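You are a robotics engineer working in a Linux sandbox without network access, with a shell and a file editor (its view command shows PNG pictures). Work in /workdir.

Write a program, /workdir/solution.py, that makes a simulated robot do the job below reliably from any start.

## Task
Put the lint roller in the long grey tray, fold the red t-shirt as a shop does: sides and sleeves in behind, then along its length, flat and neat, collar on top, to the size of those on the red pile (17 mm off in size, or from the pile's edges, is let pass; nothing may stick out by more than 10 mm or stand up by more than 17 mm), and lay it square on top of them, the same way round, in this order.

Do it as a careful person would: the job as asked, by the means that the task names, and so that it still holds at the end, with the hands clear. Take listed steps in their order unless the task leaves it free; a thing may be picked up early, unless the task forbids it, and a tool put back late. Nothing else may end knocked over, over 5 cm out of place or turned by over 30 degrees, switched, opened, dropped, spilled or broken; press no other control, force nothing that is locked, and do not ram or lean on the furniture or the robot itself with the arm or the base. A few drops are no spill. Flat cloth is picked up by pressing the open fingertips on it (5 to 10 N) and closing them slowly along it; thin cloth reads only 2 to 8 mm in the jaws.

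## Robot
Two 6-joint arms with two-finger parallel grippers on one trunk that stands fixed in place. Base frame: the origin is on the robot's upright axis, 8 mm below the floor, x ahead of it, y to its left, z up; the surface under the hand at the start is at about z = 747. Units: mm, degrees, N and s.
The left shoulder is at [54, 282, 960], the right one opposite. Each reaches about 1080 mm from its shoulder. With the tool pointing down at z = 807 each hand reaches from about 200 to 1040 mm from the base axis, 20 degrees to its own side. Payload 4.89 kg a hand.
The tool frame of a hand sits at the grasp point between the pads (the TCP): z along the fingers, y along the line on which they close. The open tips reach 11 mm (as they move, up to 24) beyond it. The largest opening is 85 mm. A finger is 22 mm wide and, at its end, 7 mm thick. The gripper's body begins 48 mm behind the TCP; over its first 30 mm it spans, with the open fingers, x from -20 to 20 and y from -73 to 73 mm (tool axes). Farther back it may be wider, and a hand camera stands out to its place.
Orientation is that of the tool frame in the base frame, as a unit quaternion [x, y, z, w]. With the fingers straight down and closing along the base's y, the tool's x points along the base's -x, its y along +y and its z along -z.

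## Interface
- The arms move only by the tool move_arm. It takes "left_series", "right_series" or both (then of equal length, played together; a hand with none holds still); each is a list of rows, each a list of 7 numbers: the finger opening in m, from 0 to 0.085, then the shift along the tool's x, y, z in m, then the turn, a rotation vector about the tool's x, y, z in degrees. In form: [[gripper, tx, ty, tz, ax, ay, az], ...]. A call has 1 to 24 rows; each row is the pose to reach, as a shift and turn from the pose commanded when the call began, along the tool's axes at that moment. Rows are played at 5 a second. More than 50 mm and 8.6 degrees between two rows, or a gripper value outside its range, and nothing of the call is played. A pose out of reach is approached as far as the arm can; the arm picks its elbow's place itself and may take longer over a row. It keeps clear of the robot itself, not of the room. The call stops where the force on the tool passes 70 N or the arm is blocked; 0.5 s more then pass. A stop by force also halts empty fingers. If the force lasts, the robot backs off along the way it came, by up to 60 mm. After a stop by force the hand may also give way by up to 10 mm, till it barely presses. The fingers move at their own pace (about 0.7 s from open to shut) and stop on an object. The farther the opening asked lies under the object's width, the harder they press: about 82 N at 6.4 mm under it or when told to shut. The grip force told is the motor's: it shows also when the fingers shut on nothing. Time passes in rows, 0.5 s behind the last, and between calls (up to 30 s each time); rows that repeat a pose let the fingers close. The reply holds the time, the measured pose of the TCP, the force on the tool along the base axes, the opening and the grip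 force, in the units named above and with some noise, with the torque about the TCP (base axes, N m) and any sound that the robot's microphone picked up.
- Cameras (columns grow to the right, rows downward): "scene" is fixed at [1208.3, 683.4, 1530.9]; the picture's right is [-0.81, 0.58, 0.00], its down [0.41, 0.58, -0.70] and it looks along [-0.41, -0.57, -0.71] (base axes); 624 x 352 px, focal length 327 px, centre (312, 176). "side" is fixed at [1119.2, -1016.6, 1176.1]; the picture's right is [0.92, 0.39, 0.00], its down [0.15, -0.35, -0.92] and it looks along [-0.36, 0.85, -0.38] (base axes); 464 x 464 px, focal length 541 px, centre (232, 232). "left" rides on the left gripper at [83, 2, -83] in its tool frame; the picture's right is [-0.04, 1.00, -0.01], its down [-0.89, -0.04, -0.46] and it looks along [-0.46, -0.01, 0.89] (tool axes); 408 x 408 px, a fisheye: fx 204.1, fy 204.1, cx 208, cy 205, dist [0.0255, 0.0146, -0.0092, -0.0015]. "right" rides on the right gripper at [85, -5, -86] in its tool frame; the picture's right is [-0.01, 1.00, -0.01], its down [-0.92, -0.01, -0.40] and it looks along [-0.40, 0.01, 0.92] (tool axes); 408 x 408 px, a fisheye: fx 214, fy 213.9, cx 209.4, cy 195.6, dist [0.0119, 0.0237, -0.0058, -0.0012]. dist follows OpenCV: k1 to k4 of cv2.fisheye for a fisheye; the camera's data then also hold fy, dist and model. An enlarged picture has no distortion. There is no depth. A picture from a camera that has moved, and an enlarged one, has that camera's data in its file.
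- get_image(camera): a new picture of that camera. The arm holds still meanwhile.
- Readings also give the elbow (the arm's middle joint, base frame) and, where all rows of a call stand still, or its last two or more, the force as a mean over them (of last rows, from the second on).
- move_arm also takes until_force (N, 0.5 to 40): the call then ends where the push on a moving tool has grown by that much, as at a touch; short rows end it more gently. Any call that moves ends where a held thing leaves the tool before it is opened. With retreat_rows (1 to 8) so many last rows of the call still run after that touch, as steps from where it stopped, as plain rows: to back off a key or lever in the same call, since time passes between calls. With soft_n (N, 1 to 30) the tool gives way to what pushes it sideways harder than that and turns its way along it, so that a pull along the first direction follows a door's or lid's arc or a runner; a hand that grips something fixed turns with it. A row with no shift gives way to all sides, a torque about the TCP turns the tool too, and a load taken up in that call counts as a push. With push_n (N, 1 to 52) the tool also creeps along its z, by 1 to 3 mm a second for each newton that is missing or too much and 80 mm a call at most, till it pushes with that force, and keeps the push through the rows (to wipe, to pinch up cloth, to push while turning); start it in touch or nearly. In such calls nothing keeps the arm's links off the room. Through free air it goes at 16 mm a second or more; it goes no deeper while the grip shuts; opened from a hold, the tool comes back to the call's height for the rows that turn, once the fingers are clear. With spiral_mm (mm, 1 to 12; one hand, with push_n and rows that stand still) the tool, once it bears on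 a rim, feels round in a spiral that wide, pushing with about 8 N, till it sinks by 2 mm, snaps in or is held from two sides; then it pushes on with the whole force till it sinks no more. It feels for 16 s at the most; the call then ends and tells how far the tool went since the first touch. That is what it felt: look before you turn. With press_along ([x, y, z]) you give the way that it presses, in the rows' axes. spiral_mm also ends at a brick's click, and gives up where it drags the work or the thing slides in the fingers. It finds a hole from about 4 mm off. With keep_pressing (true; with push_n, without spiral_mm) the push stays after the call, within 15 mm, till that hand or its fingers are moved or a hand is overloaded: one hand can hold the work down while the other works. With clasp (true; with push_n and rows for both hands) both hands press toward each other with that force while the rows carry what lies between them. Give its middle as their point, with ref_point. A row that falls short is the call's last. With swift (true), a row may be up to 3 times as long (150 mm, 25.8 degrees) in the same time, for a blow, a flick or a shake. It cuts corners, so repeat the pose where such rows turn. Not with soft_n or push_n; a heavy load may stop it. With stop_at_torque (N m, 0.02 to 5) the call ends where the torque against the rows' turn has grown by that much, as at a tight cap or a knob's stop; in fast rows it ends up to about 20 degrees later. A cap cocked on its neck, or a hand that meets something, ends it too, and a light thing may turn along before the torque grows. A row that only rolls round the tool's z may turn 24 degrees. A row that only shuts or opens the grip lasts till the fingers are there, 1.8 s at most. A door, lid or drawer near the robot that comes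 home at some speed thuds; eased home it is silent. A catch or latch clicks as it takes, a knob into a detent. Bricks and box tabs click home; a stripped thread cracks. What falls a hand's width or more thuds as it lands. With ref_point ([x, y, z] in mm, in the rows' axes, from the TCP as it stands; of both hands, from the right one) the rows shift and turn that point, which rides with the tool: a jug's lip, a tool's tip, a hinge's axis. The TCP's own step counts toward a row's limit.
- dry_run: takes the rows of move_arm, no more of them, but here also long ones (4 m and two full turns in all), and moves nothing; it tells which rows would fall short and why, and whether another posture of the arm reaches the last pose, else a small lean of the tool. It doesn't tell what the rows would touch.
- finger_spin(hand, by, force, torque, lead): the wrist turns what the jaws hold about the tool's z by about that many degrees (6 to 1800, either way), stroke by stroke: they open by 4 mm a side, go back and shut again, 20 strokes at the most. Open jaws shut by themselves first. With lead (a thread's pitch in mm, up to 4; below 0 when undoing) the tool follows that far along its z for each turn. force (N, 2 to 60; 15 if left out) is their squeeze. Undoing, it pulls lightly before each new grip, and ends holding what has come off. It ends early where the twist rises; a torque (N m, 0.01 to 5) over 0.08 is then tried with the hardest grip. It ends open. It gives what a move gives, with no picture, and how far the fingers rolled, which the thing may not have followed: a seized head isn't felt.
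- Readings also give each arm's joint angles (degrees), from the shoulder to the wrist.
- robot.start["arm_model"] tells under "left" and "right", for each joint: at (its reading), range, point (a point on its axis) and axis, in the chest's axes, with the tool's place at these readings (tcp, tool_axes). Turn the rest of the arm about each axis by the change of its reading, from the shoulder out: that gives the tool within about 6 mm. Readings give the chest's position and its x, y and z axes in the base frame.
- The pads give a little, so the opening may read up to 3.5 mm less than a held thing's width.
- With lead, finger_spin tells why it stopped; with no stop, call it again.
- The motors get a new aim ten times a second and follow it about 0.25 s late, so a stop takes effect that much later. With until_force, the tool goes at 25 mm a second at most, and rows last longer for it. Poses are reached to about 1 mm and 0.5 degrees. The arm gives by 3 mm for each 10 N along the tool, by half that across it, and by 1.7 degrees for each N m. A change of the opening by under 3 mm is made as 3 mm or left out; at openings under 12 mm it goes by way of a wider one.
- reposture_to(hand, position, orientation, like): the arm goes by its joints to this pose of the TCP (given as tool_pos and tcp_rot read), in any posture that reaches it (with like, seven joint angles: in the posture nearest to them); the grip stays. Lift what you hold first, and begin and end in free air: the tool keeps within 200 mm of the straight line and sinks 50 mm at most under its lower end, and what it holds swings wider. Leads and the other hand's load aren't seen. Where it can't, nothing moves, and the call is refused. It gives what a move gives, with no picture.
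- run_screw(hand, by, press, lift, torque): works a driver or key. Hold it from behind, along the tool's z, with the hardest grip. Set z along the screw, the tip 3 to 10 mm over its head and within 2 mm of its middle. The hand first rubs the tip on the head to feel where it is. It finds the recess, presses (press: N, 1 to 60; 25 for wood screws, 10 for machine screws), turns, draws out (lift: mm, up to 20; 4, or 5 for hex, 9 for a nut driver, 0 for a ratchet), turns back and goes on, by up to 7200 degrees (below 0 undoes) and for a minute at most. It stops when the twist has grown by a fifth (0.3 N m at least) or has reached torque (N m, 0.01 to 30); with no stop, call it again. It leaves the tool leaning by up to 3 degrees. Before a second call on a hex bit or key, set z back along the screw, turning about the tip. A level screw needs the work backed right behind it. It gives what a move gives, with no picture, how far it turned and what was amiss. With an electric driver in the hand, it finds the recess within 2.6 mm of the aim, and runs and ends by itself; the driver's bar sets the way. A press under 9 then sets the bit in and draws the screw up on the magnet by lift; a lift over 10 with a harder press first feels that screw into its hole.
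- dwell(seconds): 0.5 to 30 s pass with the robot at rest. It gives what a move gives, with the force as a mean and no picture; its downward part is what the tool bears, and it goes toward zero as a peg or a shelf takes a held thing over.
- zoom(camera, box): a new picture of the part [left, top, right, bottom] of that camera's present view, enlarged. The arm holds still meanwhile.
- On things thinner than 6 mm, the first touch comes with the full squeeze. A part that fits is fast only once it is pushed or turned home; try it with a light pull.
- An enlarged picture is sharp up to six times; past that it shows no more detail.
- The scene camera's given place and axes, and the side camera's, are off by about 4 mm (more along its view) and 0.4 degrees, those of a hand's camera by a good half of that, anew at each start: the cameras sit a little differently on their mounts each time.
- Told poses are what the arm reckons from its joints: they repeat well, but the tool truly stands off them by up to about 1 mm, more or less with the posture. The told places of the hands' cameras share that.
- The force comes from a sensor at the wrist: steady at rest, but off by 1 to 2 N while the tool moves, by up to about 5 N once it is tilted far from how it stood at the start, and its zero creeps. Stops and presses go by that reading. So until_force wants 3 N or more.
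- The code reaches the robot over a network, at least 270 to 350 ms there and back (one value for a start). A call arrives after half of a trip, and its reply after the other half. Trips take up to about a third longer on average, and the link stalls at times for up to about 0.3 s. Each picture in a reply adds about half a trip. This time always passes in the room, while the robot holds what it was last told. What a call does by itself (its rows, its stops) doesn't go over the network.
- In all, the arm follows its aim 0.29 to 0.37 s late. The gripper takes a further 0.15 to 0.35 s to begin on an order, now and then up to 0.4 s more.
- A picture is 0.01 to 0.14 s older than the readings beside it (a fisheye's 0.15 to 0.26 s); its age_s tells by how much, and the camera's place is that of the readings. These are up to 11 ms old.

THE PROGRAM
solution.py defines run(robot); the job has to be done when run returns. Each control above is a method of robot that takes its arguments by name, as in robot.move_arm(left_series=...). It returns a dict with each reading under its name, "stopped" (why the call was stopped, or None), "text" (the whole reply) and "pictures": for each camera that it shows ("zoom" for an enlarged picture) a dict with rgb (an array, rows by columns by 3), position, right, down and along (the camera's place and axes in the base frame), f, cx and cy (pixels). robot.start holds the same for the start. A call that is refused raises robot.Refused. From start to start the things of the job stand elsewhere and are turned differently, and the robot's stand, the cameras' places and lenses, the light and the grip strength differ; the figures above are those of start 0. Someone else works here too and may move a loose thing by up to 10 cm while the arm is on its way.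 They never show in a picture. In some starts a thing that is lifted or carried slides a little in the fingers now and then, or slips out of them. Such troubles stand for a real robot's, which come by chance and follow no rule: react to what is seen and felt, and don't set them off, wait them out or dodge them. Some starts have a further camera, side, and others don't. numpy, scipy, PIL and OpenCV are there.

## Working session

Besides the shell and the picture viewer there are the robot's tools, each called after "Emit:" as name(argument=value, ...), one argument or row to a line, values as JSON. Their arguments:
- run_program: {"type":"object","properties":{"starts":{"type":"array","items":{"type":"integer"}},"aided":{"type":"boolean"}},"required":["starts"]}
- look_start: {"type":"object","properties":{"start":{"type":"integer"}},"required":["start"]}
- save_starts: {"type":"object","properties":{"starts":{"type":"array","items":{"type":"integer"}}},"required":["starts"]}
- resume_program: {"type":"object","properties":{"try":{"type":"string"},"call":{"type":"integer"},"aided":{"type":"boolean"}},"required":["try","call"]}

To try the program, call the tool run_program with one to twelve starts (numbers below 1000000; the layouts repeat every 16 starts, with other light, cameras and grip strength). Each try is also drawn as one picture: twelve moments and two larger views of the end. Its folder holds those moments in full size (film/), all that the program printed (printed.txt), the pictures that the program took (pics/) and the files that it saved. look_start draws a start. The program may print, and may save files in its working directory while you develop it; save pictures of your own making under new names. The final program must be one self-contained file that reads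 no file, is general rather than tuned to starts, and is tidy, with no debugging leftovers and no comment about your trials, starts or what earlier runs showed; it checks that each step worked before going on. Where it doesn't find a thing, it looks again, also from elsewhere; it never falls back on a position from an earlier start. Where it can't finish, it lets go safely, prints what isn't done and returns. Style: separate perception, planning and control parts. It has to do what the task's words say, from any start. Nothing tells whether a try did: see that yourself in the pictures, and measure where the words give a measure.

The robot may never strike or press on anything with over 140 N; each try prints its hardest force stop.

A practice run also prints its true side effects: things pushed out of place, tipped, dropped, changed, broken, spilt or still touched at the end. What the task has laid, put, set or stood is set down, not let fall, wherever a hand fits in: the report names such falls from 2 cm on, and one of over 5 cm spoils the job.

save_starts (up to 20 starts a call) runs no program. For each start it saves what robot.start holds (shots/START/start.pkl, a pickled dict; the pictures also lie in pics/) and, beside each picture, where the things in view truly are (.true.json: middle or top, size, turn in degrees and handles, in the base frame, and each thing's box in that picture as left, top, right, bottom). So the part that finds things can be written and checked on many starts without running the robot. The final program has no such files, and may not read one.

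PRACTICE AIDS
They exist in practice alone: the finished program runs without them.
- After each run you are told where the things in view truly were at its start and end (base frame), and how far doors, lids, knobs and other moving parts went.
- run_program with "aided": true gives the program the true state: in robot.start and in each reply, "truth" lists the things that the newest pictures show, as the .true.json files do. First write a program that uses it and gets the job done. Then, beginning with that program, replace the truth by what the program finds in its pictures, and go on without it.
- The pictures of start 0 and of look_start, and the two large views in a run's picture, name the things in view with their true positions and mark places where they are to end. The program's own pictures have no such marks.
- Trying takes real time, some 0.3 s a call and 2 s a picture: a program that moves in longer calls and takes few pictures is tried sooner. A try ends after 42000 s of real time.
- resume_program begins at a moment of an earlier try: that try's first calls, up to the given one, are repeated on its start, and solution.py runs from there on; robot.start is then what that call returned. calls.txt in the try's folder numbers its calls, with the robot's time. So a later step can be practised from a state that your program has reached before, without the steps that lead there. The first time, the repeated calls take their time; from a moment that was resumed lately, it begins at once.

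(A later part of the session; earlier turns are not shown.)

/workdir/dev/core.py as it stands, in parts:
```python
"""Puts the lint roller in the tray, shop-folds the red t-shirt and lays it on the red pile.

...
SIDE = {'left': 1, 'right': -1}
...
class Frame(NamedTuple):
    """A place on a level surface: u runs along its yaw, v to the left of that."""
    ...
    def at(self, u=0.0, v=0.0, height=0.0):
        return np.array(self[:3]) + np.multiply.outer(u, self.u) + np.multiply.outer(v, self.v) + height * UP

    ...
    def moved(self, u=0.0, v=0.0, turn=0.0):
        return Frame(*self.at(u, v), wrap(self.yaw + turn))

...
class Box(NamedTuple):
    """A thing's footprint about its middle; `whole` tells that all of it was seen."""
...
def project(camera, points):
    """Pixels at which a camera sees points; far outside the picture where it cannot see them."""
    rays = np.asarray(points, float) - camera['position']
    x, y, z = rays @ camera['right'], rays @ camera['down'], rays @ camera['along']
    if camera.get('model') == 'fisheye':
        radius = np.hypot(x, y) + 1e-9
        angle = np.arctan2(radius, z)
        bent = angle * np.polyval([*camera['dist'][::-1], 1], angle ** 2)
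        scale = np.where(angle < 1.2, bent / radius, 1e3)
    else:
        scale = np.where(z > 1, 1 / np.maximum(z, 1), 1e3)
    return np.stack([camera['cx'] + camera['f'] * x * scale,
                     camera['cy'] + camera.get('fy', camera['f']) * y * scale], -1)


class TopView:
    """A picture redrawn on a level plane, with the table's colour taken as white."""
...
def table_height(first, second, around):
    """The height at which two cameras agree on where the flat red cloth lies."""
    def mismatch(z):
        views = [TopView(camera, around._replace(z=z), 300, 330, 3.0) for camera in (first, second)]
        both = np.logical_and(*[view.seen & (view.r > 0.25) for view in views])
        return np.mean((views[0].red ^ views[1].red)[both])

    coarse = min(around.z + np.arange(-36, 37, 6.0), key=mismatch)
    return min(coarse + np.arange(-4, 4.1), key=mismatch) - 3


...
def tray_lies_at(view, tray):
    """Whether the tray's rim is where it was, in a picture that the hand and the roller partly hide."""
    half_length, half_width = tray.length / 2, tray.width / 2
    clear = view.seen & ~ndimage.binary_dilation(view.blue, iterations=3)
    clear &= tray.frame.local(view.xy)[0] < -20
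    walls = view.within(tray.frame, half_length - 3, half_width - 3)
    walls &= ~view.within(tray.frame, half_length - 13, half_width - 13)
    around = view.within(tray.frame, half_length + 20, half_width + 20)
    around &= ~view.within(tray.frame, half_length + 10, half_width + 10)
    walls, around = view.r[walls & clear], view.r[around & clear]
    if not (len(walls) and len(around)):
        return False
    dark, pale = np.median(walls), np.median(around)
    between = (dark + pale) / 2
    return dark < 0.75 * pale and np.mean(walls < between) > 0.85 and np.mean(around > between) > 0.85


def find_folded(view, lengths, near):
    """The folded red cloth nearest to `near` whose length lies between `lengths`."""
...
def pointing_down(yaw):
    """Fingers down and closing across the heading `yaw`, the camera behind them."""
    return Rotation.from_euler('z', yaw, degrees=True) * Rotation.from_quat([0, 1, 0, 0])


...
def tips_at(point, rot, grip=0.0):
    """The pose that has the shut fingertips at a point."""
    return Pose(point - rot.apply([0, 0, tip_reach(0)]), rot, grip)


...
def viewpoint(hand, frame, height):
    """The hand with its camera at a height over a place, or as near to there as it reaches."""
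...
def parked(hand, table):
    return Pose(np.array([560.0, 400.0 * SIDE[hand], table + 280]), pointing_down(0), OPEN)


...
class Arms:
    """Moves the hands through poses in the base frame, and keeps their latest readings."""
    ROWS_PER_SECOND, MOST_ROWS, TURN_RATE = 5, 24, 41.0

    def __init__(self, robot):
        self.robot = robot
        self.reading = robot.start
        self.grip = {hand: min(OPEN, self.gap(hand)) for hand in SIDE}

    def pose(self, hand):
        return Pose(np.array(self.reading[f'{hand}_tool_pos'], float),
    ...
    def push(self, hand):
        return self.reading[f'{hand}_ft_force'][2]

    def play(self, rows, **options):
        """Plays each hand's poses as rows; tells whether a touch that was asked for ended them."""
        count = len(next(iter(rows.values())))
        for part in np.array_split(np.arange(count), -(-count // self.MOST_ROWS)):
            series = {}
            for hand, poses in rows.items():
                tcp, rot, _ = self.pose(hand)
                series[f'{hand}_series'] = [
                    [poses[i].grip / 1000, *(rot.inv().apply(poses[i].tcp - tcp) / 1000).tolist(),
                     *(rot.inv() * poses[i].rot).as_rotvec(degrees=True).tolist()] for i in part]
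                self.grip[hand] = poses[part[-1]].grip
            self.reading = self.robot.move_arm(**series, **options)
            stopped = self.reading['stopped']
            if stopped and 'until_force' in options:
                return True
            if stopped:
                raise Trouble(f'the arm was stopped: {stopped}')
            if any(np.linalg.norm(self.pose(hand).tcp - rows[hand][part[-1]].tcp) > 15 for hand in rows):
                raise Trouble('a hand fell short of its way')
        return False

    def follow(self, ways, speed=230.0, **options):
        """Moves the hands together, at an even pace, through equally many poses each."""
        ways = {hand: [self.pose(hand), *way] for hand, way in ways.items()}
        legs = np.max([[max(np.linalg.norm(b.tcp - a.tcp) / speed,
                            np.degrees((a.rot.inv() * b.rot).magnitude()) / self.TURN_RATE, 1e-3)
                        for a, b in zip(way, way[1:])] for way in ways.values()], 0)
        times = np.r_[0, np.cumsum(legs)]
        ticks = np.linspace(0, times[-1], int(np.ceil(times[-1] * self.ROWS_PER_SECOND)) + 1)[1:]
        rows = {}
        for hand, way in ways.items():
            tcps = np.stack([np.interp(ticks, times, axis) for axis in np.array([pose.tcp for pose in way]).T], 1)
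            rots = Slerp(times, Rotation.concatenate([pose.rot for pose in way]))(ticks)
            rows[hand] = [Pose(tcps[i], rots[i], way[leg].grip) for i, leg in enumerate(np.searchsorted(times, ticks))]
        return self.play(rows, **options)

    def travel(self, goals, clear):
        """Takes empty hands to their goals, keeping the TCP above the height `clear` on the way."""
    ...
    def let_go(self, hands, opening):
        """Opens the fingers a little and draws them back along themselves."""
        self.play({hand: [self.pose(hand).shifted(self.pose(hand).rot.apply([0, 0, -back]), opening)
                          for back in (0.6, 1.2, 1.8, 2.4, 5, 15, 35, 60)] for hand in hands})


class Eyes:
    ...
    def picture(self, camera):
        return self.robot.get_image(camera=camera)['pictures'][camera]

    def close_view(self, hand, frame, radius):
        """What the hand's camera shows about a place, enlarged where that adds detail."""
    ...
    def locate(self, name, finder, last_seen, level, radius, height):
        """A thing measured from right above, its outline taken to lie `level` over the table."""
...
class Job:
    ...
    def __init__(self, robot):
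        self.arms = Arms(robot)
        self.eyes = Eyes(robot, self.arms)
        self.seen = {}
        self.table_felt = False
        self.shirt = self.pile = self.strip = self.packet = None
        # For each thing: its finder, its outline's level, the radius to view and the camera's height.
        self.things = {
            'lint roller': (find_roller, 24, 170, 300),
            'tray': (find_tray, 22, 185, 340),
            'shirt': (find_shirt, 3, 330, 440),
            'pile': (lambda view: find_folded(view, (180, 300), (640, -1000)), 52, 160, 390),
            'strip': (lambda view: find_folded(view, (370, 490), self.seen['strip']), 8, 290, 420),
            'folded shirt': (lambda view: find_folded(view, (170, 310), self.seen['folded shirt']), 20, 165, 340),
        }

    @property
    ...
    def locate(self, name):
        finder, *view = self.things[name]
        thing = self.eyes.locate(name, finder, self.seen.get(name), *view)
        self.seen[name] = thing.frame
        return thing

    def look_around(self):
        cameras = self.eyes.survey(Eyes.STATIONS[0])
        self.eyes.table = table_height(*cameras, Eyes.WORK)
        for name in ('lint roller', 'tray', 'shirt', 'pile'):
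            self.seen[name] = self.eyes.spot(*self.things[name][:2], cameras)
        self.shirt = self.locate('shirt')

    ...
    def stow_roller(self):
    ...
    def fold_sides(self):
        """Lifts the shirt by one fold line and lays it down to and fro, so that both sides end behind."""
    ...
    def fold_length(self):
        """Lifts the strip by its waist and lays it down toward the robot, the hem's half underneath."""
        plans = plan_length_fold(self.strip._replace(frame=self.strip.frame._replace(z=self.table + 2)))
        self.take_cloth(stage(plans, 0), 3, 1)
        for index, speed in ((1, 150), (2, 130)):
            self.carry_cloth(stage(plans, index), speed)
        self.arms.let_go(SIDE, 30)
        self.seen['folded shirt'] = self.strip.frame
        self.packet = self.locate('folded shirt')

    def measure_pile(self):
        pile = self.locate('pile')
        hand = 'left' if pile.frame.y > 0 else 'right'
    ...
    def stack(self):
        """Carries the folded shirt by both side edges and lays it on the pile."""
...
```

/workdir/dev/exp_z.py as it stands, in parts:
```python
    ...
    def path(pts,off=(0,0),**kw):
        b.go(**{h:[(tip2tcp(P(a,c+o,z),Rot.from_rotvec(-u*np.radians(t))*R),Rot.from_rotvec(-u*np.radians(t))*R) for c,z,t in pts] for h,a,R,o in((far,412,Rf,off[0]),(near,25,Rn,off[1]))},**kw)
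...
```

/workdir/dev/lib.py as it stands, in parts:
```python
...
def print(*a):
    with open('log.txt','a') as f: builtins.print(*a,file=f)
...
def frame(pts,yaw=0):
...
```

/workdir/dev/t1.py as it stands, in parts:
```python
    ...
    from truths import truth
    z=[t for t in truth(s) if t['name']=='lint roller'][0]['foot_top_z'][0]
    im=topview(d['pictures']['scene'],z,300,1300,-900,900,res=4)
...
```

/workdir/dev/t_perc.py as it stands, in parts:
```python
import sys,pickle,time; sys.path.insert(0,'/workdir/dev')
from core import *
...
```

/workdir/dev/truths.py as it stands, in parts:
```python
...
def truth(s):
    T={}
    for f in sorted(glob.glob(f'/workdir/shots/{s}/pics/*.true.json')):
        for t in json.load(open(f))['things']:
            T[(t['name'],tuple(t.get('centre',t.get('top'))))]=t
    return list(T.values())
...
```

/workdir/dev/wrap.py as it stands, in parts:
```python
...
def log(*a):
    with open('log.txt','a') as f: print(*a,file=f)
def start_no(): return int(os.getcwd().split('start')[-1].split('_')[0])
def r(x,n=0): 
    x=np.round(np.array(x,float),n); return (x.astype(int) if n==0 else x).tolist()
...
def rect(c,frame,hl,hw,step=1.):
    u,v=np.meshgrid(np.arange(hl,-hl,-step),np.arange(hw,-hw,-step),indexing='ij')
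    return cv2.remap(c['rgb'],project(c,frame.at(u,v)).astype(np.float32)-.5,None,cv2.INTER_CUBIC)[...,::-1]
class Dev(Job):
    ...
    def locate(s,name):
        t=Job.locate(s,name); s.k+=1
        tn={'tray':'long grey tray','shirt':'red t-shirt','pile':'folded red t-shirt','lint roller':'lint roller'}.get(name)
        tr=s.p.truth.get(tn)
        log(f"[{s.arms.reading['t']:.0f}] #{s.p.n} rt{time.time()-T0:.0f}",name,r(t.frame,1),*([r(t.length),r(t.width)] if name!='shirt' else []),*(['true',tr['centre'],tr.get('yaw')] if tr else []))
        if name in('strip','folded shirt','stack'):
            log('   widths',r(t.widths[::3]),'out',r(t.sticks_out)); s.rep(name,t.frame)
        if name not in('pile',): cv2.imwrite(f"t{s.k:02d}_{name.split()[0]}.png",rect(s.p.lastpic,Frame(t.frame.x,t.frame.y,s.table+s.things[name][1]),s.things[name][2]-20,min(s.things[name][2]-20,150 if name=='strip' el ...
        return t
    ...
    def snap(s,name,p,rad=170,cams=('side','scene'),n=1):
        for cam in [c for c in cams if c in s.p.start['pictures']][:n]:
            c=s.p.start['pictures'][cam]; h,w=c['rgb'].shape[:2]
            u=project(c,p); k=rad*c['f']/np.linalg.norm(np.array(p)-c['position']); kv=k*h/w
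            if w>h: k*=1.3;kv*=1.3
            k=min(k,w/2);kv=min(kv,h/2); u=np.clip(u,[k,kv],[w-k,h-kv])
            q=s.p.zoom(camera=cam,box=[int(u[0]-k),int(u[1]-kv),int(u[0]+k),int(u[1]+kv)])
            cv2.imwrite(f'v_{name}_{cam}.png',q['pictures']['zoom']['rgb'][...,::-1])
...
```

```bash
cd /workdir; cut -c1-260 runs/010_start209/moves.txt | tail -2; cut -c1-200 runs/010_start208/moves.txt | sed -n 5,30p; ls runs/010_start212/c03*; python3 - <<'E'
import sys,glob; sys.path.insert(0,'dev')
from wrap import *
ims=[]
for s in (212,208,213):
    f=sorted(glob.glob(f'runs/010_start{s}/c03[2-6]*right*pkl'))[0]; c,T=pickle.load(open(f,'rb')); t=T['long grey tray']
    fr=Frame(*t['centre'][:2],t['centre'][2]+10,t['yaw'])
    ims+= [c['rgb'][:400,:,::-1],rect(c,fr,200,120)]
cv2.imwrite('/tmp/a.png',cv2.resize(np.hstack(ims),None,fx=.75,fy=.75))
E
```

```text
9 [16] rt20 l:[635.3, 350.0, 951.1] g85.3 F[-0.3, 0.3, 0.1] r:[561.4, -400.5, 1012.4] g85.3 F[0.4, -0.1, -0.1] 
12 [22] rt27 l:[560.3, 399.9, 1012.7] g85.3 F[-0.1, 0.4, -0.6] r:[557.3, 280.9, 839.8] g85.3 F[0.4, -0.7, 0.3] 
12 [21] rt25 l:[878.7, 427.8, 839.7] g85.2 F[-0.2, 0.4, 0.5] r:[560.5, -399.6, 1025.1] g85.2 F[0.4, -0.5, -0.2] 
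14 [23] rt28 l:[878.7, 427.8, 800.0] g50.4 F[0.2, 0.3, 0.8] 
15 [26] rt30 l:[878.9, 427.6, 768.2] g50.4 F[-0.3, -0.2, 0.6] stopped in row 10 (left hand): the force on the tool changed by as much as was asked; the commanded pose now lies on the row's line, as fa
16 [27] rt31 l:[879.1, 427.7, 775.8] g50.4 F[-0.1, -0.1, -0.1] 
17 [29] rt34 l:[879.0, 427.7, 775.8] g25.2 F[0.1, 0.1, 0.1] 
18 [31] rt37 l:[879.2, 427.3, 820.2] g25.2 F[-0.3, 0.5, -0.8] 
19 [34] rt41 l:[630.9, 188.9, 820.1] g25.2 F[-0.6, 0.2, -0.2] 
20 [37] rt46 l:[630.1, 188.8, 776.1] g25.2 F[-0.3, 0.2, 2.1] stopped in row 13 (left hand): the force on the tool changed by as much as was asked; the commanded pose now lies on the row's line, as far
21 [39] rt48 l:[630.2, 188.8, 776.1] g45.2 F[0.7, 0.4, 0.1] 
22 [41] rt50 l:[630.4, 189.0, 835.9] g45.2 F[-0.2, 0.4, -0.3] 
23 [42] rt51 l:[725.7, 190.5, 965.2] g85.2 F[-0.5, 0.2, 0.4] r:[559.9, -400.5, 1027.6] g85.2 F[0.1, -0.3, 0.2] 
26 [48] rt58 l:[560.5, 399.9, 1027.5] g85.2 F[0.0, -0.1, 0.4] r:[634.8, 193.3, 841.1] g85.2 F[-0.5, -0.3, -0.3] 
28 [50] rt61 r:[634.4, 185.9, 803.7] g50.4 F[-0.2, 0.0, 0.3] 
29 [54] rt63 r:[634.6, 186.4, 768.9] g50.4 F[0.1, -0.6, 0.5] stopped in row 10 (right hand): the force on the tool changed by as much as was asked; the commanded pose now lies on the row's line, as fa
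30 [55] rt64 r:[634.4, 185.9, 777.3] g50.4 F[0.4, -0.2, 0.4] 
31 [57] rt67 r:[634.6, 186.0, 777.2] g25.2 F[-1.1, -0.7, 3.7] 
32 [58] rt69 r:[633.8, 185.9, 820.7] g25.2 F[0.2, 0.3, -0.8] 
33 [62] rt73 r:[836.4, -96.0, 819.3] g25.2 F[-0.2, -0.5, -1.0] 
34 [66] rt78 r:[904.8, -444.4, 820.8] g25.2 F[-0.3, 0.3, -0.8] 
36 [68] rt82 r:[907.5, -444.5, 819.7] g25.2 F[0.0, -0.5, -0.6] 
37 [72] rt86 r:[907.4, -444.2, 781.3] g25.2 F[-0.2, -0.6, 0.5] stopped in row 12 (right hand): the force on the tool changed by as much as was asked; the commanded pose now lies on the row's line, as 
38 [73] rt88 r:[907.3, -444.2, 781.4] g45.2 F[0.0, -0.4, -0.2] 
39 [75] rt90 r:[907.0, -444.1, 840.7] g45.6 F[0.0, -0.2, -0.3] 
40 [79] rt94 l:[559.6, 399.8, 1027.5] g85.2 F[-0.2, -0.6, 0.6] r:[934.4, -477.9, 965.8] g85.2 F[0.0, 0.0, -0.7] 
43 [83] rt99 l:[559.9, 400.9, 1027.2] g85.2 F[0.2, -0.4, 0.4] r:[559.6, -401.5, 1029.0] g85.2 F[0.5, -0.4, 0.0] 
runs/010_start212/c035_right_right.pkl
```

View /tmp/a.png

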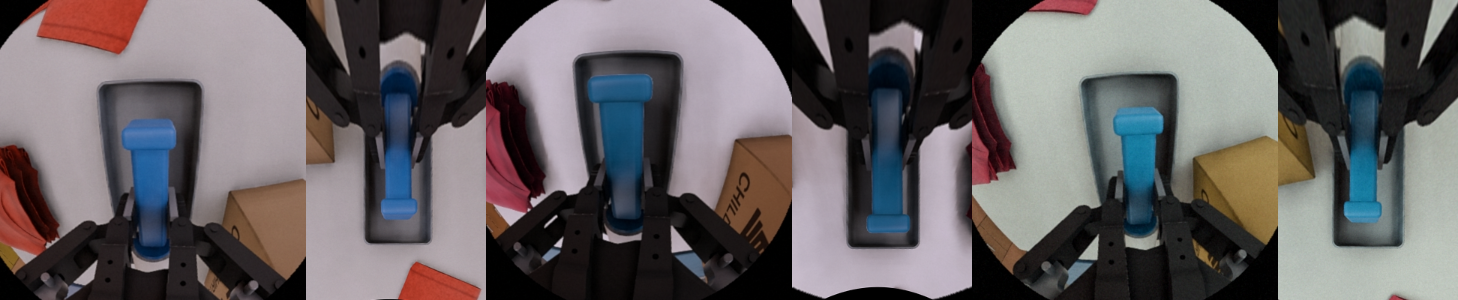

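```bash
cd /workdir; python3 - <<'E'
s=open('dev/core.py').read()
def rep(a,b):
    global s
    assert s.count(a)==1,(a,s.count(a)); s=s.replace(a,b)
rep("np.where(angle < 1.2, bent / radius, 1e3)","np.where(angle * camera['f'] < 0.53 * len(camera['rgb']), bent / radius, 1e3)")
rep("key=mismatch) - 3","key=mismatch) - 1")
rep("[0] < -20","[0] < -50")
rep("""    dark, pale = np.median(walls), np.median(around)
    between = (dark + pale) / 2
    return dark < 0.75 * pale and np.mean(walls < between) > 0.85 and np.mean(around > between) > 0.85
""","""    pale = np.median(around)
    return np.mean(walls < 0.88 * pale) > 0.8 and np.mean(around > 0.72 * pale) > 0.85
""")
rep("[560.0, 400.0 * SIDE[hand], table + 280]","[470.0, 540.0 * SIDE[hand], table + 290]")
rep("5, 24, 41.0","5, 23, 39.0")
rep("speed=230.0","speed=225.0")
rep("""            series = {}
""","""            part = np.r_[part[0] - 1, part] if part[0] else part
            series = {}
""")
rep("""20, 165, 340),
""","""20, 165, 340),
            'stack': (lambda view: find_folded(view, (170, 330), self.pile.frame), 76, 160, 400),
""")
rep("""        self.arms.let_go(SIDE, 30)

    def stand_clear""","""        self.arms.let_go(SIDE, 30)
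        self.arms.travel({'left': parked('left', self.table)}, self.table + 170)
        self.seen['stack'] = self.pile.frame
        return self.locate('stack')

    def stand_clear""")
open('dev/core.py','w').write(s)
E
python3 - <<'E'
import sys,glob; sys.path.insert(0,'/workdir/dev')
from wrap import *
for s in (212,208,213):
    f=sorted(glob.glob(f'/workdir/runs/010_start{s}/c03[2-6]*right*pkl'))[0]; c,T=pickle.load(open(f,'rb')); t=T['long grey tray']
    fr=Frame(*t['centre'][:2],t['centre'][2]+10,t['yaw'])
    print([int(tray_lies_at(TopView(c,fr,220,140),Box(fr.moved(a,b),t['size'][0],t['size'][1]+3))) for a,b in((0,0),(5,0),(-5,0),(0,5),(0,-5),(0,9),(0,-9),(20,0),(-20,0),(0,20),(0,-20),(60,0),(-60,0))])
E
cat > solution.py <<'E'
import sys; sys.path.insert(0,'/workdir/dev')
from wrap import *
def stereo(j,tag):
    P=j.pile.frame; cs=[]
    for v in (-45,45):
        j.arms.travel({'right':viewpoint('right',P.moved(-10,v),300)},P.z+100)
        j.eyes.close_view('right',P._replace(z=P.z+20),130); cs.append(j.p.lastpic)
    pickle.dump((cs,P),open(f'stereo_{tag}.pkl','wb'))
def final(j,tag):
    t=j.p.truth['folded red t-shirt']; j.rep(tag,Frame(*t['centre'][:2],t['foot_top_z'][1],t['yaw']+90))
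@guarded
def run(robot):
    N=start_no()
    j=Dev(robot); j.look_around(); j.stow_roller(); log('table felt',j.table)
    j.fold_sides(); j.fold_length(); j.stack(); log('pile top',j.pile.frame.z-j.table); final(j,'END')
    P=j.pile.frame; j.snap('end',P.at(),150); stereo(j,'a')
    if N%2:
        spots=[(-95,72),(-95,-72),(-98,0),(-55,75),(-55,-75),(10,75),(10,-75)]
        for u,v in spots:
            R=pointing_down(P.yaw)
            j.arms.follow({'right':[tips_at(P.at(u,v,h),R,16) for h in (60,30,15)]},150); f=j.arms.push('right')
            j.arms.follow({'right':[tips_at(P.at(u,v,60),R,16)]}); j.eyes.picture('right')
            log('  pat',u,v,f,'top',r(j.p.truth['red t-shirt']['top_z']-P.z))
        j.locate('stack'); final(j,'PAT'); j.snap('pat',P.at(),150); stereo(j,'b')
E
```

```text
[1, 1, 1, 1, 1, 0, 1, 0, 0, 0, 0, 1, 0]
[1, 1, 1, 1, 1, 1, 1, 0, 0, 0, 0, 0, 0]
[1, 1, 1, 1, 1, 1, 1, 0, 0, 0, 0, 0, 0]
```

Emit:
run_program(
  starts=[224,225,227,228,229,230,232,233,234,235,236,239],
  aided=true,
)

```text
start 224: the program ran to its end; ended at 206 s after 95 calls; force stops 0; side effects: none; picture: runs/011_start224/film.png
truly, at the start (base frame, mm): lint roller middle [896.0, 390.0, 771.0], turned -151.0 degrees; roller tray top [903.0, -479.0, 751.0], turned -93.0 degrees; red t-shirt middle [781.0, -27.0, 750.0], its own corners (two of the hem, then the upper outer ends) [[545.0, 134.0, 749.0], [554.0, -199.0, 750.0], [902.0, -276.0, 750.0], [889.0, 229.0, 750.0]], the middle of its top edge [984.0, -21.0, 749.0], 100% lying open; folded red t-shirt middle [673.0, -428.0, 799.0], turned -92.0 degrees; folded red t-shirt middle [672.0, -429.0, 778.0], turned -91.0 degrees; folded red t-shirt middle [678.0, -437.0,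 757.0], turned -94.0 degrees; long grey tray middle [903.0, -479.0, 760.0], turned -93.0 degrees
truly, at the end (base frame, mm): lint roller middle [906.0, -478.0, 774.0], turned 177.0 degrees; roller tray top [903.0, -479.0, 751.0], turned -93.0 degrees; red t-shirt middle [670.0, -417.0, 823.0], its own corners (two of the hem, then the upper outer ends) [[751.0, -337.0, 813.0], [720.0, -537.0, 792.0], [732.0, -460.0, 825.0], [717.0, -421.0, 816.0]], the middle of its top edge [782.0, -395.0, 812.0], 32% lying open; folded red t-shirt middle [673.0, -428.0, 799.0], turned -92.0 degrees; folded red t-shirt middle [672.0, -429.0, 778.0], turned -91.0 degrees; folded red t-shirt middle [678.0, -437.0, 757.0], turned -94.0 degrees; long grey tray middle [903.0, -479.0, 760.0], turned -93.0 degrees

start 225: the program ran to its end; ended at 224 s after 116 calls; force stops 0; side effects: none; picture: runs/011_start225/film.png
truly, at the start (base frame, mm): lint roller middle [579.0, 355.0, 758.0], turned -37.0 degrees; roller tray top [939.0, -402.0, 740.0], turned -91.0 degrees; red t-shirt middle [759.0, 0.0, 739.0], its own corners (two of the hem, then the upper outer ends) [[502.0, 122.0, 738.0], [561.0, -205.0, 739.0], [917.0, -228.0, 739.0], [827.0, 268.0, 739.0]], the middle of its top edge [959.0, 36.0, 738.0], 100% lying open; folded red t-shirt middle [675.0, -421.0, 788.0], turned -80.0 degrees; folded red t-shirt middle [676.0, -416.0, 767.0], turned -79.0 degrees; folded red t-shirt middle [683.0, -422.0, 746.0], turned -82.0 degrees; long grey tray middle [939.0, -402.0, 749.0], turned -91.0 degrees
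truly, at the end (base frame, mm): lint roller middle [936.0, -402.0, 762.0], turned 179.0 degrees; roller tray top [939.0, -402.0, 740.0], turned -91.0 degrees; red t-shirt middle [664.0, -416.0, 814.0], its own corners (two of the hem, then the upper outer ends) [[724.0, -353.0, 803.0], [731.0, -477.0, 809.0], [688.0, -417.0, 804.0], [715.0, -443.0, 809.0]], the middle of its top edge [778.0, -382.0, 800.0], 29% lying open; folded red t-shirt middle [675.0, -421.0, 788.0], turned -80.0 degrees; folded red t-shirt middle [676.0, -416.0, 767.0], turned -79.0 degrees; folded red t-shirt middle [683.0, -423.0, 746.0], turned -82.0 degrees; long grey tray middle [939.0, -402.0, 749.0], turned -91.0 degrees

start 227: the program ran to its end; ended at 244 s after 126 calls; force stops 0; side effects: none; picture: runs/011_start227/film.png
truly, at the start (base frame, mm): lint roller middle [599.0, 416.0, 753.0], turned -118.0 degrees; roller tray top [867.0, -334.0, 735.0], turned -97.0 degrees; red t-shirt middle [766.0, 94.0, 734.0], its own corners (two of the hem, then the upper outer ends) [[512.0, 225.0, 733.0], [682.0, 47.0, 737.0], [907.0, -146.0, 733.0], [844.0, 355.0, 733.0]], the middle of its top edge [963.0, 115.0, 733.0], 98% lying open; folded red t-shirt middle [660.0, -309.0, 783.0], turned -82.0 degrees; folded red t-shirt middle [661.0, -304.0, 762.0], turned -80.0 degrees; folded red t-shirt middle [668.0, -311.0, 741.0], turned -83.0 degrees
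truly, at the end (base frame, mm): lint roller middle [873.0, -332.0, 757.0], turned 173.0 degrees; roller tray top [867.0, -334.0, 735.0], turned -97.0 degrees; red t-shirt middle [666.0, -307.0, 807.0], its own corners (two of the hem, then the upper outer ends) [[738.0, -219.0, 795.0], [753.0, -359.0, 803.0], [714.0, -309.0, 802.0], [700.0, -338.0, 805.0]], the middle of its top edge [772.0, -285.0, 793.0], 29% lying open; folded red t-shirt middle [660.0, -309.0, 783.0], turned -82.0 degrees; folded red t-shirt middle [661.0, -304.0, 762.0], turned -80.0 degrees; folded red t-shirt middle [668.0, -311.0, 741.0], turned -83.0 degrees; long grey tray middle [867.0, -334.0, 743.0], turned -97.0 degrees; child shirts carton middle [1085.0, -445.0, 828.0], turned -79.0 degrees

start 228: the program ran to its end; ended at 429 s after 197 calls; force stops 0; side effects: none; picture: runs/011_start228/film.png
truly, at the start (base frame, mm): lint roller middle [738.0, 365.0, 757.0], turned 130.0 degrees; roller tray top [848.0, -448.0, 739.0], turned -102.0 degrees; red t-shirt middle [759.0, -25.0, 738.0], its own corners (two of the hem, then the upper outer ends) [[535.0, 152.0, 737.0], [519.0, -180.0, 738.0], [861.0, -282.0, 738.0], [885.0, 222.0, 738.0]], the middle of its top edge [961.0, -34.0, 737.0], 100% lying open; folded red t-shirt middle [589.0, -410.0, 787.0], turned -100.0 degrees; folded red t-shirt middle [587.0, -412.0, 766.0], turned -99.0 degrees; folded red t-shirt middle [592.0, -420.0, 745.0], turned -102.0 degrees; long grey tray middle [848.0, -448.0, 748.0], turned -102.0 degrees; child shirts carton middle [991.0, -612.0, 834.0], turned -98.0 degrees; child shirts carton middle [1116.0, 325.0, 834.0], turned -95.0 degrees
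truly, at the end (base frame, mm): lint roller middle [851.0, -452.0, 761.0], turned 168.0 degrees; roller tray top [848.0, -448.0, 739.0], turned -102.0 degrees; red t-shirt middle [582.0, -411.0, 814.0], its own corners (two of the hem, then the upper outer ends) [[671.0, -347.0, 802.0], [620.0, -487.0, 807.0], [602.0, -420.0, 803.0], [616.0, -446.0, 805.0]], the middle of its top edge [693.0, -421.0, 799.0], 27% lying open; folded red t-shirt middle [589.0, -410.0, 787.0], turned -100.0 degrees; folded red t-shirt middle [587.0, -412.0, 766.0], turned -99.0 degrees; folded red t-shirt middle [592.0, -421.0, 745.0], turned -102.0 degrees; long grey tray middle [848.0, -448.0, 748.0], turned -102.0 degrees; child shirts carton middle [991.0, -612.0, 834.0], turned -98.0 degrees

start 229: the program ran to its end; ended at 259 s after 123 calls; force stops 0; side effects: none; picture: runs/011_start229/film.png
truly, at the start (base frame, mm): lint roller middle [746.0, 235.0, 751.0], turned -117.0 degrees; roller tray top [874.0, -539.0, 734.0], turned -101.0 degrees; red t-shirt middle [773.0, -73.0, 733.0], its own corners (two of the hem, then the upper outer ends) [[543.0, 96.0, 732.0], [539.0, -237.0, 733.0], [885.0, -327.0, 733.0], [890.0, 178.0, 733.0]], the middle of its top edge [975.0, -75.0, 732.0], 100% lying open; folded red t-shirt middle [614.0, -381.0, 782.0], turned -94.0 degrees; folded red t-shirt middle [616.0, -379.0, 761.0], turned -93.0 degrees; folded red t-shirt middle [619.0, -387.0, 740.0], turned -95.0 degrees; long grey tray middle [874.0, -539.0, 742.0], turned -101.0 degrees
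truly, at the end (base frame, mm): lint roller middle [876.0, -541.0, 755.0], turned 169.0 degrees; roller tray top [874.0, -539.0, 734.0], turned -101.0 degrees; red t-shirt middle [623.0, -341.0, 805.0], its own corners (two of the hem, then the upper outer ends) [[681.0, -313.0, 808.0], [659.0, -241.0, 745.0], [669.0, -380.0, 798.0], [661.0, -306.0, 800.0]], the middle of its top edge [718.0, -365.0, 794.0], 26% lying open; folded red t-shirt middle [607.0, -380.0, 782.0], turned -92.0 degrees; folded red t-shirt middle [608.0, -378.0, 761.0], turned -91.0 degrees; folded red t-shirt middle [613.0, -385.0, 740.0], turned -94.0 degrees; long grey tray middle [874.0, -539.0, 742.0], turned -101.0 degrees

start 230: the program ran to its end; ended at 192 s after 112 calls; force stops 0; side effects: none; picture: runs/011_start230/film.png
truly, at the start (base frame, mm): lint roller middle [723.0, 353.0, 754.0], turned -93.0 degrees; roller tray top [872.0, -389.0, 737.0], turned -68.0 degrees; red t-shirt middle [752.0, 50.0, 737.0], its own corners (two of the hem, then the upper outer ends) [[513.0, 192.0, 735.0], [539.0, -139.0, 735.0], [853.0, -97.0, 748.0], [852.0, 304.0, 736.0]], the middle of its top edge [956.0, 57.0, 735.0], 96% lying open; folded red t-shirt middle [646.0, -310.0, 785.0], turned -93.0 degrees; folded red t-shirt middle [644.0, -312.0, 764.0], turned -91.0 degrees; folded red t-shirt middle [650.0, -320.0, 743.0], turned -94.0 degrees; long grey tray middle [872.0, -389.0, 745.0], turned -68.0 degrees
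truly, at the end (base frame, mm): lint roller middle [827.0, -529.0, 758.0], turned -143.0 degrees; roller tray top [823.0, -525.0, 737.0], turned -52.0 degrees; red t-shirt middle [845.0, -70.0, 742.0], its own corners (two of the hem, then the upper outer ends) [[769.0, 185.0, 741.0], [621.0, -44.0, 735.0], [841.0, -245.0, 749.0], [1006.0, -11.0, 743.0]], the middle of its top edge [1002.0, -148.0, 744.0], 63% lying open; folded red t-shirt middle [628.0, -323.0, 785.0], turned -112.0 degrees; folded red t-shirt middle [642.0, -314.0, 764.0], turned -93.0 degrees; folded red t-shirt middle [648.0, -322.0, 743.0], turned -96.0 degrees
EXC

start 232: the program ran to its end; ended at 65 s after 32 calls; force stops 0; side effects: tee roller is still touched; picture: runs/011_start232/film.png
truly, at the start (base frame, mm): lint roller middle [711.0, 377.0, 765.0], turned -70.0 degrees; roller tray top [940.0, -331.0, 748.0], turned -83.0 degrees; red t-shirt middle [769.0, 39.0, 747.0], its own corners (two of the hem, then the upper outer ends) [[516.0, 171.0, 746.0], [567.0, -158.0, 747.0], [923.0, -187.0, 746.0], [865.0, 287.0, 745.0]], the middle of its top edge [958.0, 65.0, 762.0], 100% lying open; folded red t-shirt middle [685.0, -410.0, 796.0], turned -93.0 degrees; folded red t-shirt middle [684.0, -416.0, 775.0], turned -92.0 degrees; folded red t-shirt middle [690.0, -424.0, 754.0], turned -95.0 degrees; long grey tray middle [940.0, -331.0, 757.0], turned -83.0 degrees
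truly, at the end (base frame, mm): lint roller middle [893.0, -46.0, 809.0], turned -168.0 degrees; roller tray top [940.0, -331.0, 748.0], turned -83.0 degrees; red t-shirt middle [769.0, 39.0, 747.0], its own corners (two of the hem, then the upper outer ends) [[516.0, 171.0, 746.0], [567.0, -158.0, 747.0], [923.0, -187.0, 746.0], [865.0, 287.0, 745.0]], the middle of its top edge [958.0, 65.0, 762.0], 100% lying open; long grey tray middle [940.0, -331.0, 757.0], turned -83.0 degrees; folded red t-shirt middle [685.0, -410.0, 796.0], turned -93.0 degrees
EXC

start 233: the program ran to its end; ended at 122 s after 67 calls; force stops 0; side effects: none; picture: runs/011_start233/film.png
truly, at the start (base frame, mm): lint roller middle [778.0, 377.0, 760.0], turned 92.0 degrees; roller tray top [879.0, -417.0, 742.0], turned -83.0 degrees; red t-shirt middle [820.0, 33.0, 742.0], its own corners (two of the hem, then the upper outer ends) [[772.0, 112.0, 758.0], [578.0, -121.0, 743.0], [924.0, -218.0, 741.0], [932.0, 286.0, 741.0]], the middle of its top edge [1016.0, 32.0, 740.0], 94% lying open; folded red t-shirt middle [637.0, -314.0, 790.0], turned -93.0 degrees; folded red t-shirt middle [638.0, -312.0, 769.0], turned -91.0 degrees; folded red t-shirt middle [643.0, -320.0, 748.0], turned -94.0 degrees
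truly, at the end (base frame, mm): lint roller middle [644.0, 313.0, 760.0], turned -1.0 degrees; roller tray top [879.0, -417.0, 742.0], turned -83.0 degrees; red t-shirt middle [820.0, 33.0, 742.0], its own corners (two of the hem, then the upper outer ends) [[772.0, 112.0, 758.0], [578.0, -121.0, 743.0], [924.0, -218.0, 741.0], [932.0, 286.0, 741.0]], the middle of its top edge [1016.0, 32.0, 740.0], 94% lying open; folded red t-shirt middle [637.0, -314.0, 790.0], turned -93.0 degrees; folded red t-shirt middle [638.0, -312.0, 769.0], turned -91.0 degrees; folded red t-shirt middle [643.0, -320.0, 748.0], turned -94.0 degrees
EXC

start 234: the program ran to its end; ended at 196 s after 90 calls; force stops 0; side effects: none; picture: runs/011_start234/film.png
truly, at the start (base frame, mm): lint roller middle [798.0, 410.0, 758.0], turned -66.0 degrees; roller tray top [866.0, -378.0, 740.0], turned -98.0 degrees; red t-shirt middle [776.0, 45.0, 739.0], its own corners (two of the hem, then the upper outer ends) [[641.0, 146.0, 754.0], [533.0, -102.0, 738.0], [874.0, -213.0, 739.0], [902.0, 290.0, 738.0]], the middle of its top edge [977.0, 33.0, 738.0], 100% lying open; folded red t-shirt middle [610.0, -330.0, 788.0], turned -92.0 degrees; folded red t-shirt middle [611.0, -327.0, 767.0], turned -91.0 degrees; folded red t-shirt middle [617.0, -335.0, 746.0], turned -94.0 degrees; long grey tray middle [866.0, -378.0, 749.0], turned -98.0 degrees
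truly, at the end (base frame, mm): lint roller middle [872.0, -382.0, 761.0], turned 172.0 degrees; roller tray top [866.0, -378.0, 740.0], turned -98.0 degrees; red t-shirt middle [623.0, -332.0, 814.0], its own corners (two of the hem, then the upper outer ends) [[745.0, -281.0, 764.0], [684.0, -380.0, 808.0], [666.0, -304.0, 814.0], [662.0, -285.0, 806.0]], the middle of its top edge [707.0, -353.0, 807.0], 25% lying open; folded red t-shirt middle [599.0, -337.0, 788.0], turned -96.0 degrees; folded red t-shirt middle [602.0, -328.0, 767.0], turned -92.0 degrees; folded red t-shirt middle [608.0, -336.0, 746.0], turned -95.0 degrees; long grey tray middle [866.0, -378.0, 749.0], turned -98.0 degrees; child shirts carton middle [1003.0, -514.0, 830.0], turned -98.0 degrees

start 235: the program ran to its end; ended at 163 s after 115 calls; force stops 0; side effects: none; picture: runs/011_start235/film.png
truly, at the start (base frame, mm): lint roller middle [897.0, 308.0, 763.0], turned -114.0 degrees; roller tray top [939.0, -487.0, 746.0], turned -108.0 degrees; red t-shirt middle [789.0, -54.0, 744.0], its own corners (two of the hem, then the upper outer ends) [[550.0, 102.0, 744.0], [565.0, -231.0, 744.0], [915.0, -301.0, 745.0], [892.0, 203.0, 745.0]], the middle of its top edge [992.0, -45.0, 744.0], 100% lying open; folded red t-shirt middle [660.0, -476.0, 794.0], turned -99.0 degrees; folded red t-shirt middle [658.0, -481.0, 773.0], turned -97.0 degrees; folded red t-shirt middle [663.0, -489.0, 752.0], turned -100.0 degrees; child shirts carton middle [1116.0, 320.0, 839.0], turned -89.0 degrees
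truly, at the end (base frame, mm): lint roller middle [670.0, 160.0, 763.0], turned -86.0 degrees; roller tray top [947.0, -493.0, 746.0], turned -108.0 degrees; red t-shirt middle [789.0, -54.0, 744.0], its own corners (two of the hem, then the upper outer ends) [[550.0, 102.0, 744.0], [565.0, -231.0, 744.0], [915.0, -301.0, 745.0], [892.0, 203.0, 745.0]], the middle of its top edge [992.0, -45.0, 744.0], 100% lying open; long grey tray middle [947.0, -493.0, 754.0], turned -108.0 degrees; child shirts carton middle [1096.0, -602.0, 839.0], turned -91.0 degrees; folded red t-shirt middle [660.0, -476.0, 794.0], turned -99.0 degrees; folded red t-shirt middle [658.0, -481.0, 773.0], turned -97.0 degrees; folded red t-shirt middle [663.0, -489.0, 752.0], turned -100.0 degrees
EXC

start 236: the program ran to its end; ended at 114 s after 63 calls; force stops 0; side effects: none; picture: runs/011_start236/film.png
truly, at the start (base frame, mm): lint roller middle [671.0, 373.0, 765.0], turned 26.0 degrees; roller tray top [898.0, -414.0, 747.0], turned -110.0 degrees; red t-shirt middle [763.0, 28.0, 746.0], its own corners (two of the hem, then the upper outer ends) [[518.0, 169.0, 745.0], [552.0, -163.0, 745.0], [910.0, -200.0, 745.0], [860.0, 280.0, 745.0]], the middle of its top edge [952.0, 61.0, 745.0], 100% lying open; folded red t-shirt middle [648.0, -343.0, 795.0], turned -95.0 degrees; folded red t-shirt middle [646.0, -347.0, 774.0], turned -94.0 degrees; folded red t-shirt middle [652.0, -355.0, 753.0], turned -96.0 degrees
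truly, at the end (base frame, mm): lint roller middle [894.0, -418.0, 768.0], turned 160.0 degrees; roller tray top [898.0, -414.0, 747.0], turned -110.0 degrees; red t-shirt middle [763.0, 28.0, 746.0], its own corners (two of the hem, then the upper outer ends) [[518.0, 169.0, 745.0], [552.0, -163.0, 745.0], [910.0, -200.0, 745.0], [860.0, 280.0, 745.0]], the middle of its top edge [952.0, 61.0, 745.0], 100% lying open; folded red t-shirt middle [648.0, -343.0, 795.0], turned -95.0 degrees; folded red t-shirt middle [646.0, -347.0, 774.0], turned -94.0 degrees; folded red t-shirt middle [652.0, -355.0, 753.0], turned -96.0 degrees; long grey tray middle [898.0, -414.0, 755.0], turned -110.0 degrees
EXC

start 239: the program ran to its end; ended at 234 s after 103 calls; force stops 0; side effects: none; picture: runs/011_start239/film.png
truly, at the start (base frame, mm): lint roller middle [733.0, 326.0, 769.0], turned 88.0 degrees; roller tray top [893.0, -474.0, 751.0], turned -95.0 degrees; red t-shirt middle [786.0, -39.0, 750.0], its own corners (two of the hem, then the upper outer ends) [[555.0, 125.0, 749.0], [559.0, -209.0, 749.0], [912.0, -277.0, 749.0], [906.0, 201.0, 749.0]], the middle of its top edge [979.0, -21.0, 749.0], 100% lying open; folded red t-shirt middle [617.0, -436.0, 799.0], turned -100.0 degrees; folded red t-shirt middle [615.0, -439.0, 778.0], turned -99.0 degrees; folded red t-shirt middle [620.0, -448.0, 757.0], turned -102.0 degrees; long grey tray middle [893.0, -474.0, 760.0], turned -95.0 degrees
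truly, at the end (base frame, mm): lint roller middle [894.0, -482.0, 773.0], turned 176.0 degrees; roller tray top [893.0, -474.0, 751.0], turned -95.0 degrees; red t-shirt middle [763.0, -28.0, 760.0], its own corners (two of the hem, then the upper outer ends) [[836.0, 7.0, 754.0], [815.0, -148.0, 758.0], [815.0, 9.0, 762.0], [793.0, -36.0, 752.0]], the middle of its top edge [897.0, -31.0, 749.0], 33% lying open; folded red t-shirt middle [617.0, -436.0, 799.0], turned -100.0 degrees; folded red t-shirt middle [615.0, -439.0, 778.0], turned -99.0 degrees; folded red t-shirt middle [620.0, -448.0, 757.0], turned -102.0 degrees; long grey tray middle [893.0, -474.0, 760.0], turned -95.0 degrees; child shirts carton middle [1129.0, 315.0, 840.0], turned -93.0 degrees
EXC
```

```bash
cd /workdir; for s in 232 233 235 236 239 230; do echo "== $s"; grep -vE "^\s+(~|try|j\.|j=|return|self|if|elif|raise)|File \"(/workdir/dev/wrap|solution)" runs/011_start$s/log.txt | tail -n 7 | cut -c1-150; tail -1 runs/011_start$s/moves.txt | cut -c1-250; done; echo; grep -E "tray|roller" runs/011_start228/log.txt | cut -c1-110 | head -8
```

```text
== 232
  File "/workdir/dev/core.py", line 732, in stow_roller
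  File "/workdir/dev/core.py", line 785, in roller_to_tray
  File "/workdir/dev/core.py", line 765, in carry_roller
  File "/workdir/dev/core.py", line 570, in follow
  File "/workdir/dev/core.py", line 554, in play
core.Trouble: a hand fell short of its way

32 [65] rt75 r:[885.4, -9.7, 817.7] g22.3 F[-0.5, 0.6, -0.9] 
== 233
[99] #55 rt118 lint roller [650.4, 309.2, 739.0, 89.2] 210 25 true [644.0, 313.0, 760.0] -1.0
[108] #60 rt128 lint roller [650.4, 309.0, 739.0, 89.4] 208 25 true [644.0, 313.0, 760.0] -1.0
[117] #65 rt137 lint roller [650.3, 308.8, 739.0, 89.3] 208 25 true [644.0, 313.0, 760.0] -1.0
Traceback (most recent call last):
  File "/workdir/dev/core.py", line 738, in stow_roller
core.Trouble: the lint roller would not go into the tray

66 [121] rt141 l:[649.5, 272.4, 832.9] g85.2 F[-0.2, 0.0, 0.0] r:[469.9, -540.0, 1028.6] g85.2 F[-0.6, 0.2, 0.3] 
== 235
    tray = self.locate('tray')
    t=Job.locate(s,name); s.k+=1
  File "/workdir/dev/core.py", line 704, in locate
    thing = self.eyes.locate(name, finder, self.seen.get(name), *view)
  File "/workdir/dev/core.py", line 675, in locate
core.Trouble: the tray was not found

113 [162] rt203 l:[470.2, 540.1, 1032.5] g85.2 F[0.3, 0.0, -0.3] r:[919.6, -488.0, 1000.7] g85.2 F[0.2, -0.4, -0.1] 
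== 236
  File "/workdir/dev/core.py", line 814, in fold_sides
  File "/workdir/dev/core.py", line 798, in take_cloth
  File "/workdir/dev/core.py", line 584, in travel
  File "/workdir/dev/core.py", line 570, in follow
  File "/workdir/dev/core.py", line 554, in play
core.Trouble: a hand fell short of its way

63 [114] rt139 l:[632.2, -60.4, 851.2] g29.7 F[0.5, -0.3, 1.1] r:[865.0, -89.5, 850.0] g30.0 F[0.0, 0.4, -0.1] 
== 239
 pinch {'left': 6.1, 'right': 2.7}
 pinch {'left': 5.7, 'right': 2.7}
Traceback (most recent call last):
  File "/workdir/dev/core.py", line 845, in stack
  File "/workdir/dev/core.py", line 802, in take_cloth
core.Trouble: the fingers did not get hold of the cloth

103 [234] rt2440 l:[800.5, 71.3, 833.6] g43.7 F[0.3, 1.4, -0.1] r:[761.6, -137.0, 832.9] g44.5 F[-0.1, 0.1, -1.1] 
== 230
    shirt = self.locate('shirt')
    t=Job.locate(s,name); s.k+=1
  File "/workdir/dev/core.py", line 704, in locate
    thing = self.eyes.locate(name, finder, self.seen.get(name), *view)
  File "/workdir/dev/core.py", line 675, in locate
core.Trouble: the shirt was not found

111 [192] rt530 l:[469.6, 539.7, 1023.6] g85.1 F[1.0, -0.4, 0.0] r:[809.1, -84.7, 1091.0] g84.8 F[-0.8, -1.4, 0.3] 

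[12] #8 rt17 tray [849.4, -449.3, 739.0, -102.3] 253 96 true [848.0, -448.0, 748.0] -102.0
[17] #11 rt22 lint roller [742.2, 365.3, 739.0, -140.0] 201 24 true [738.0, 365.0, 757.0] 130.0
[40] #23 rt50 tray [850.2, -449.3, 735.6, -102.3] 256 97 true [848.0, -448.0, 748.0] -102.0
[48] #29 rt59 lint roller [626.9, 296.7, 735.6, 120.8] 204 24 true [623.0, 301.0, 757.0] 31.0
[92] #47 rt113 tray [849.9, -449.3, 735.6, -102.3] 256 97 true [848.0, -448.0, 748.0] -102.0
[97] #50 rt118 lint roller [626.6, 298.2, 735.6, 121.1] 204 24 true [623.0, 303.0, 757.0] 31.0
[144] #68 rt174 tray [849.6, -449.2, 735.6, -102.3] 256 97 true [848.0, -448.0, 748.0] -102.0
[148] #71 rt179 lint roller [628.7, 296.9, 735.6, 121.3] 203 24 true [625.0, 302.0, 757.0] 31.0
```

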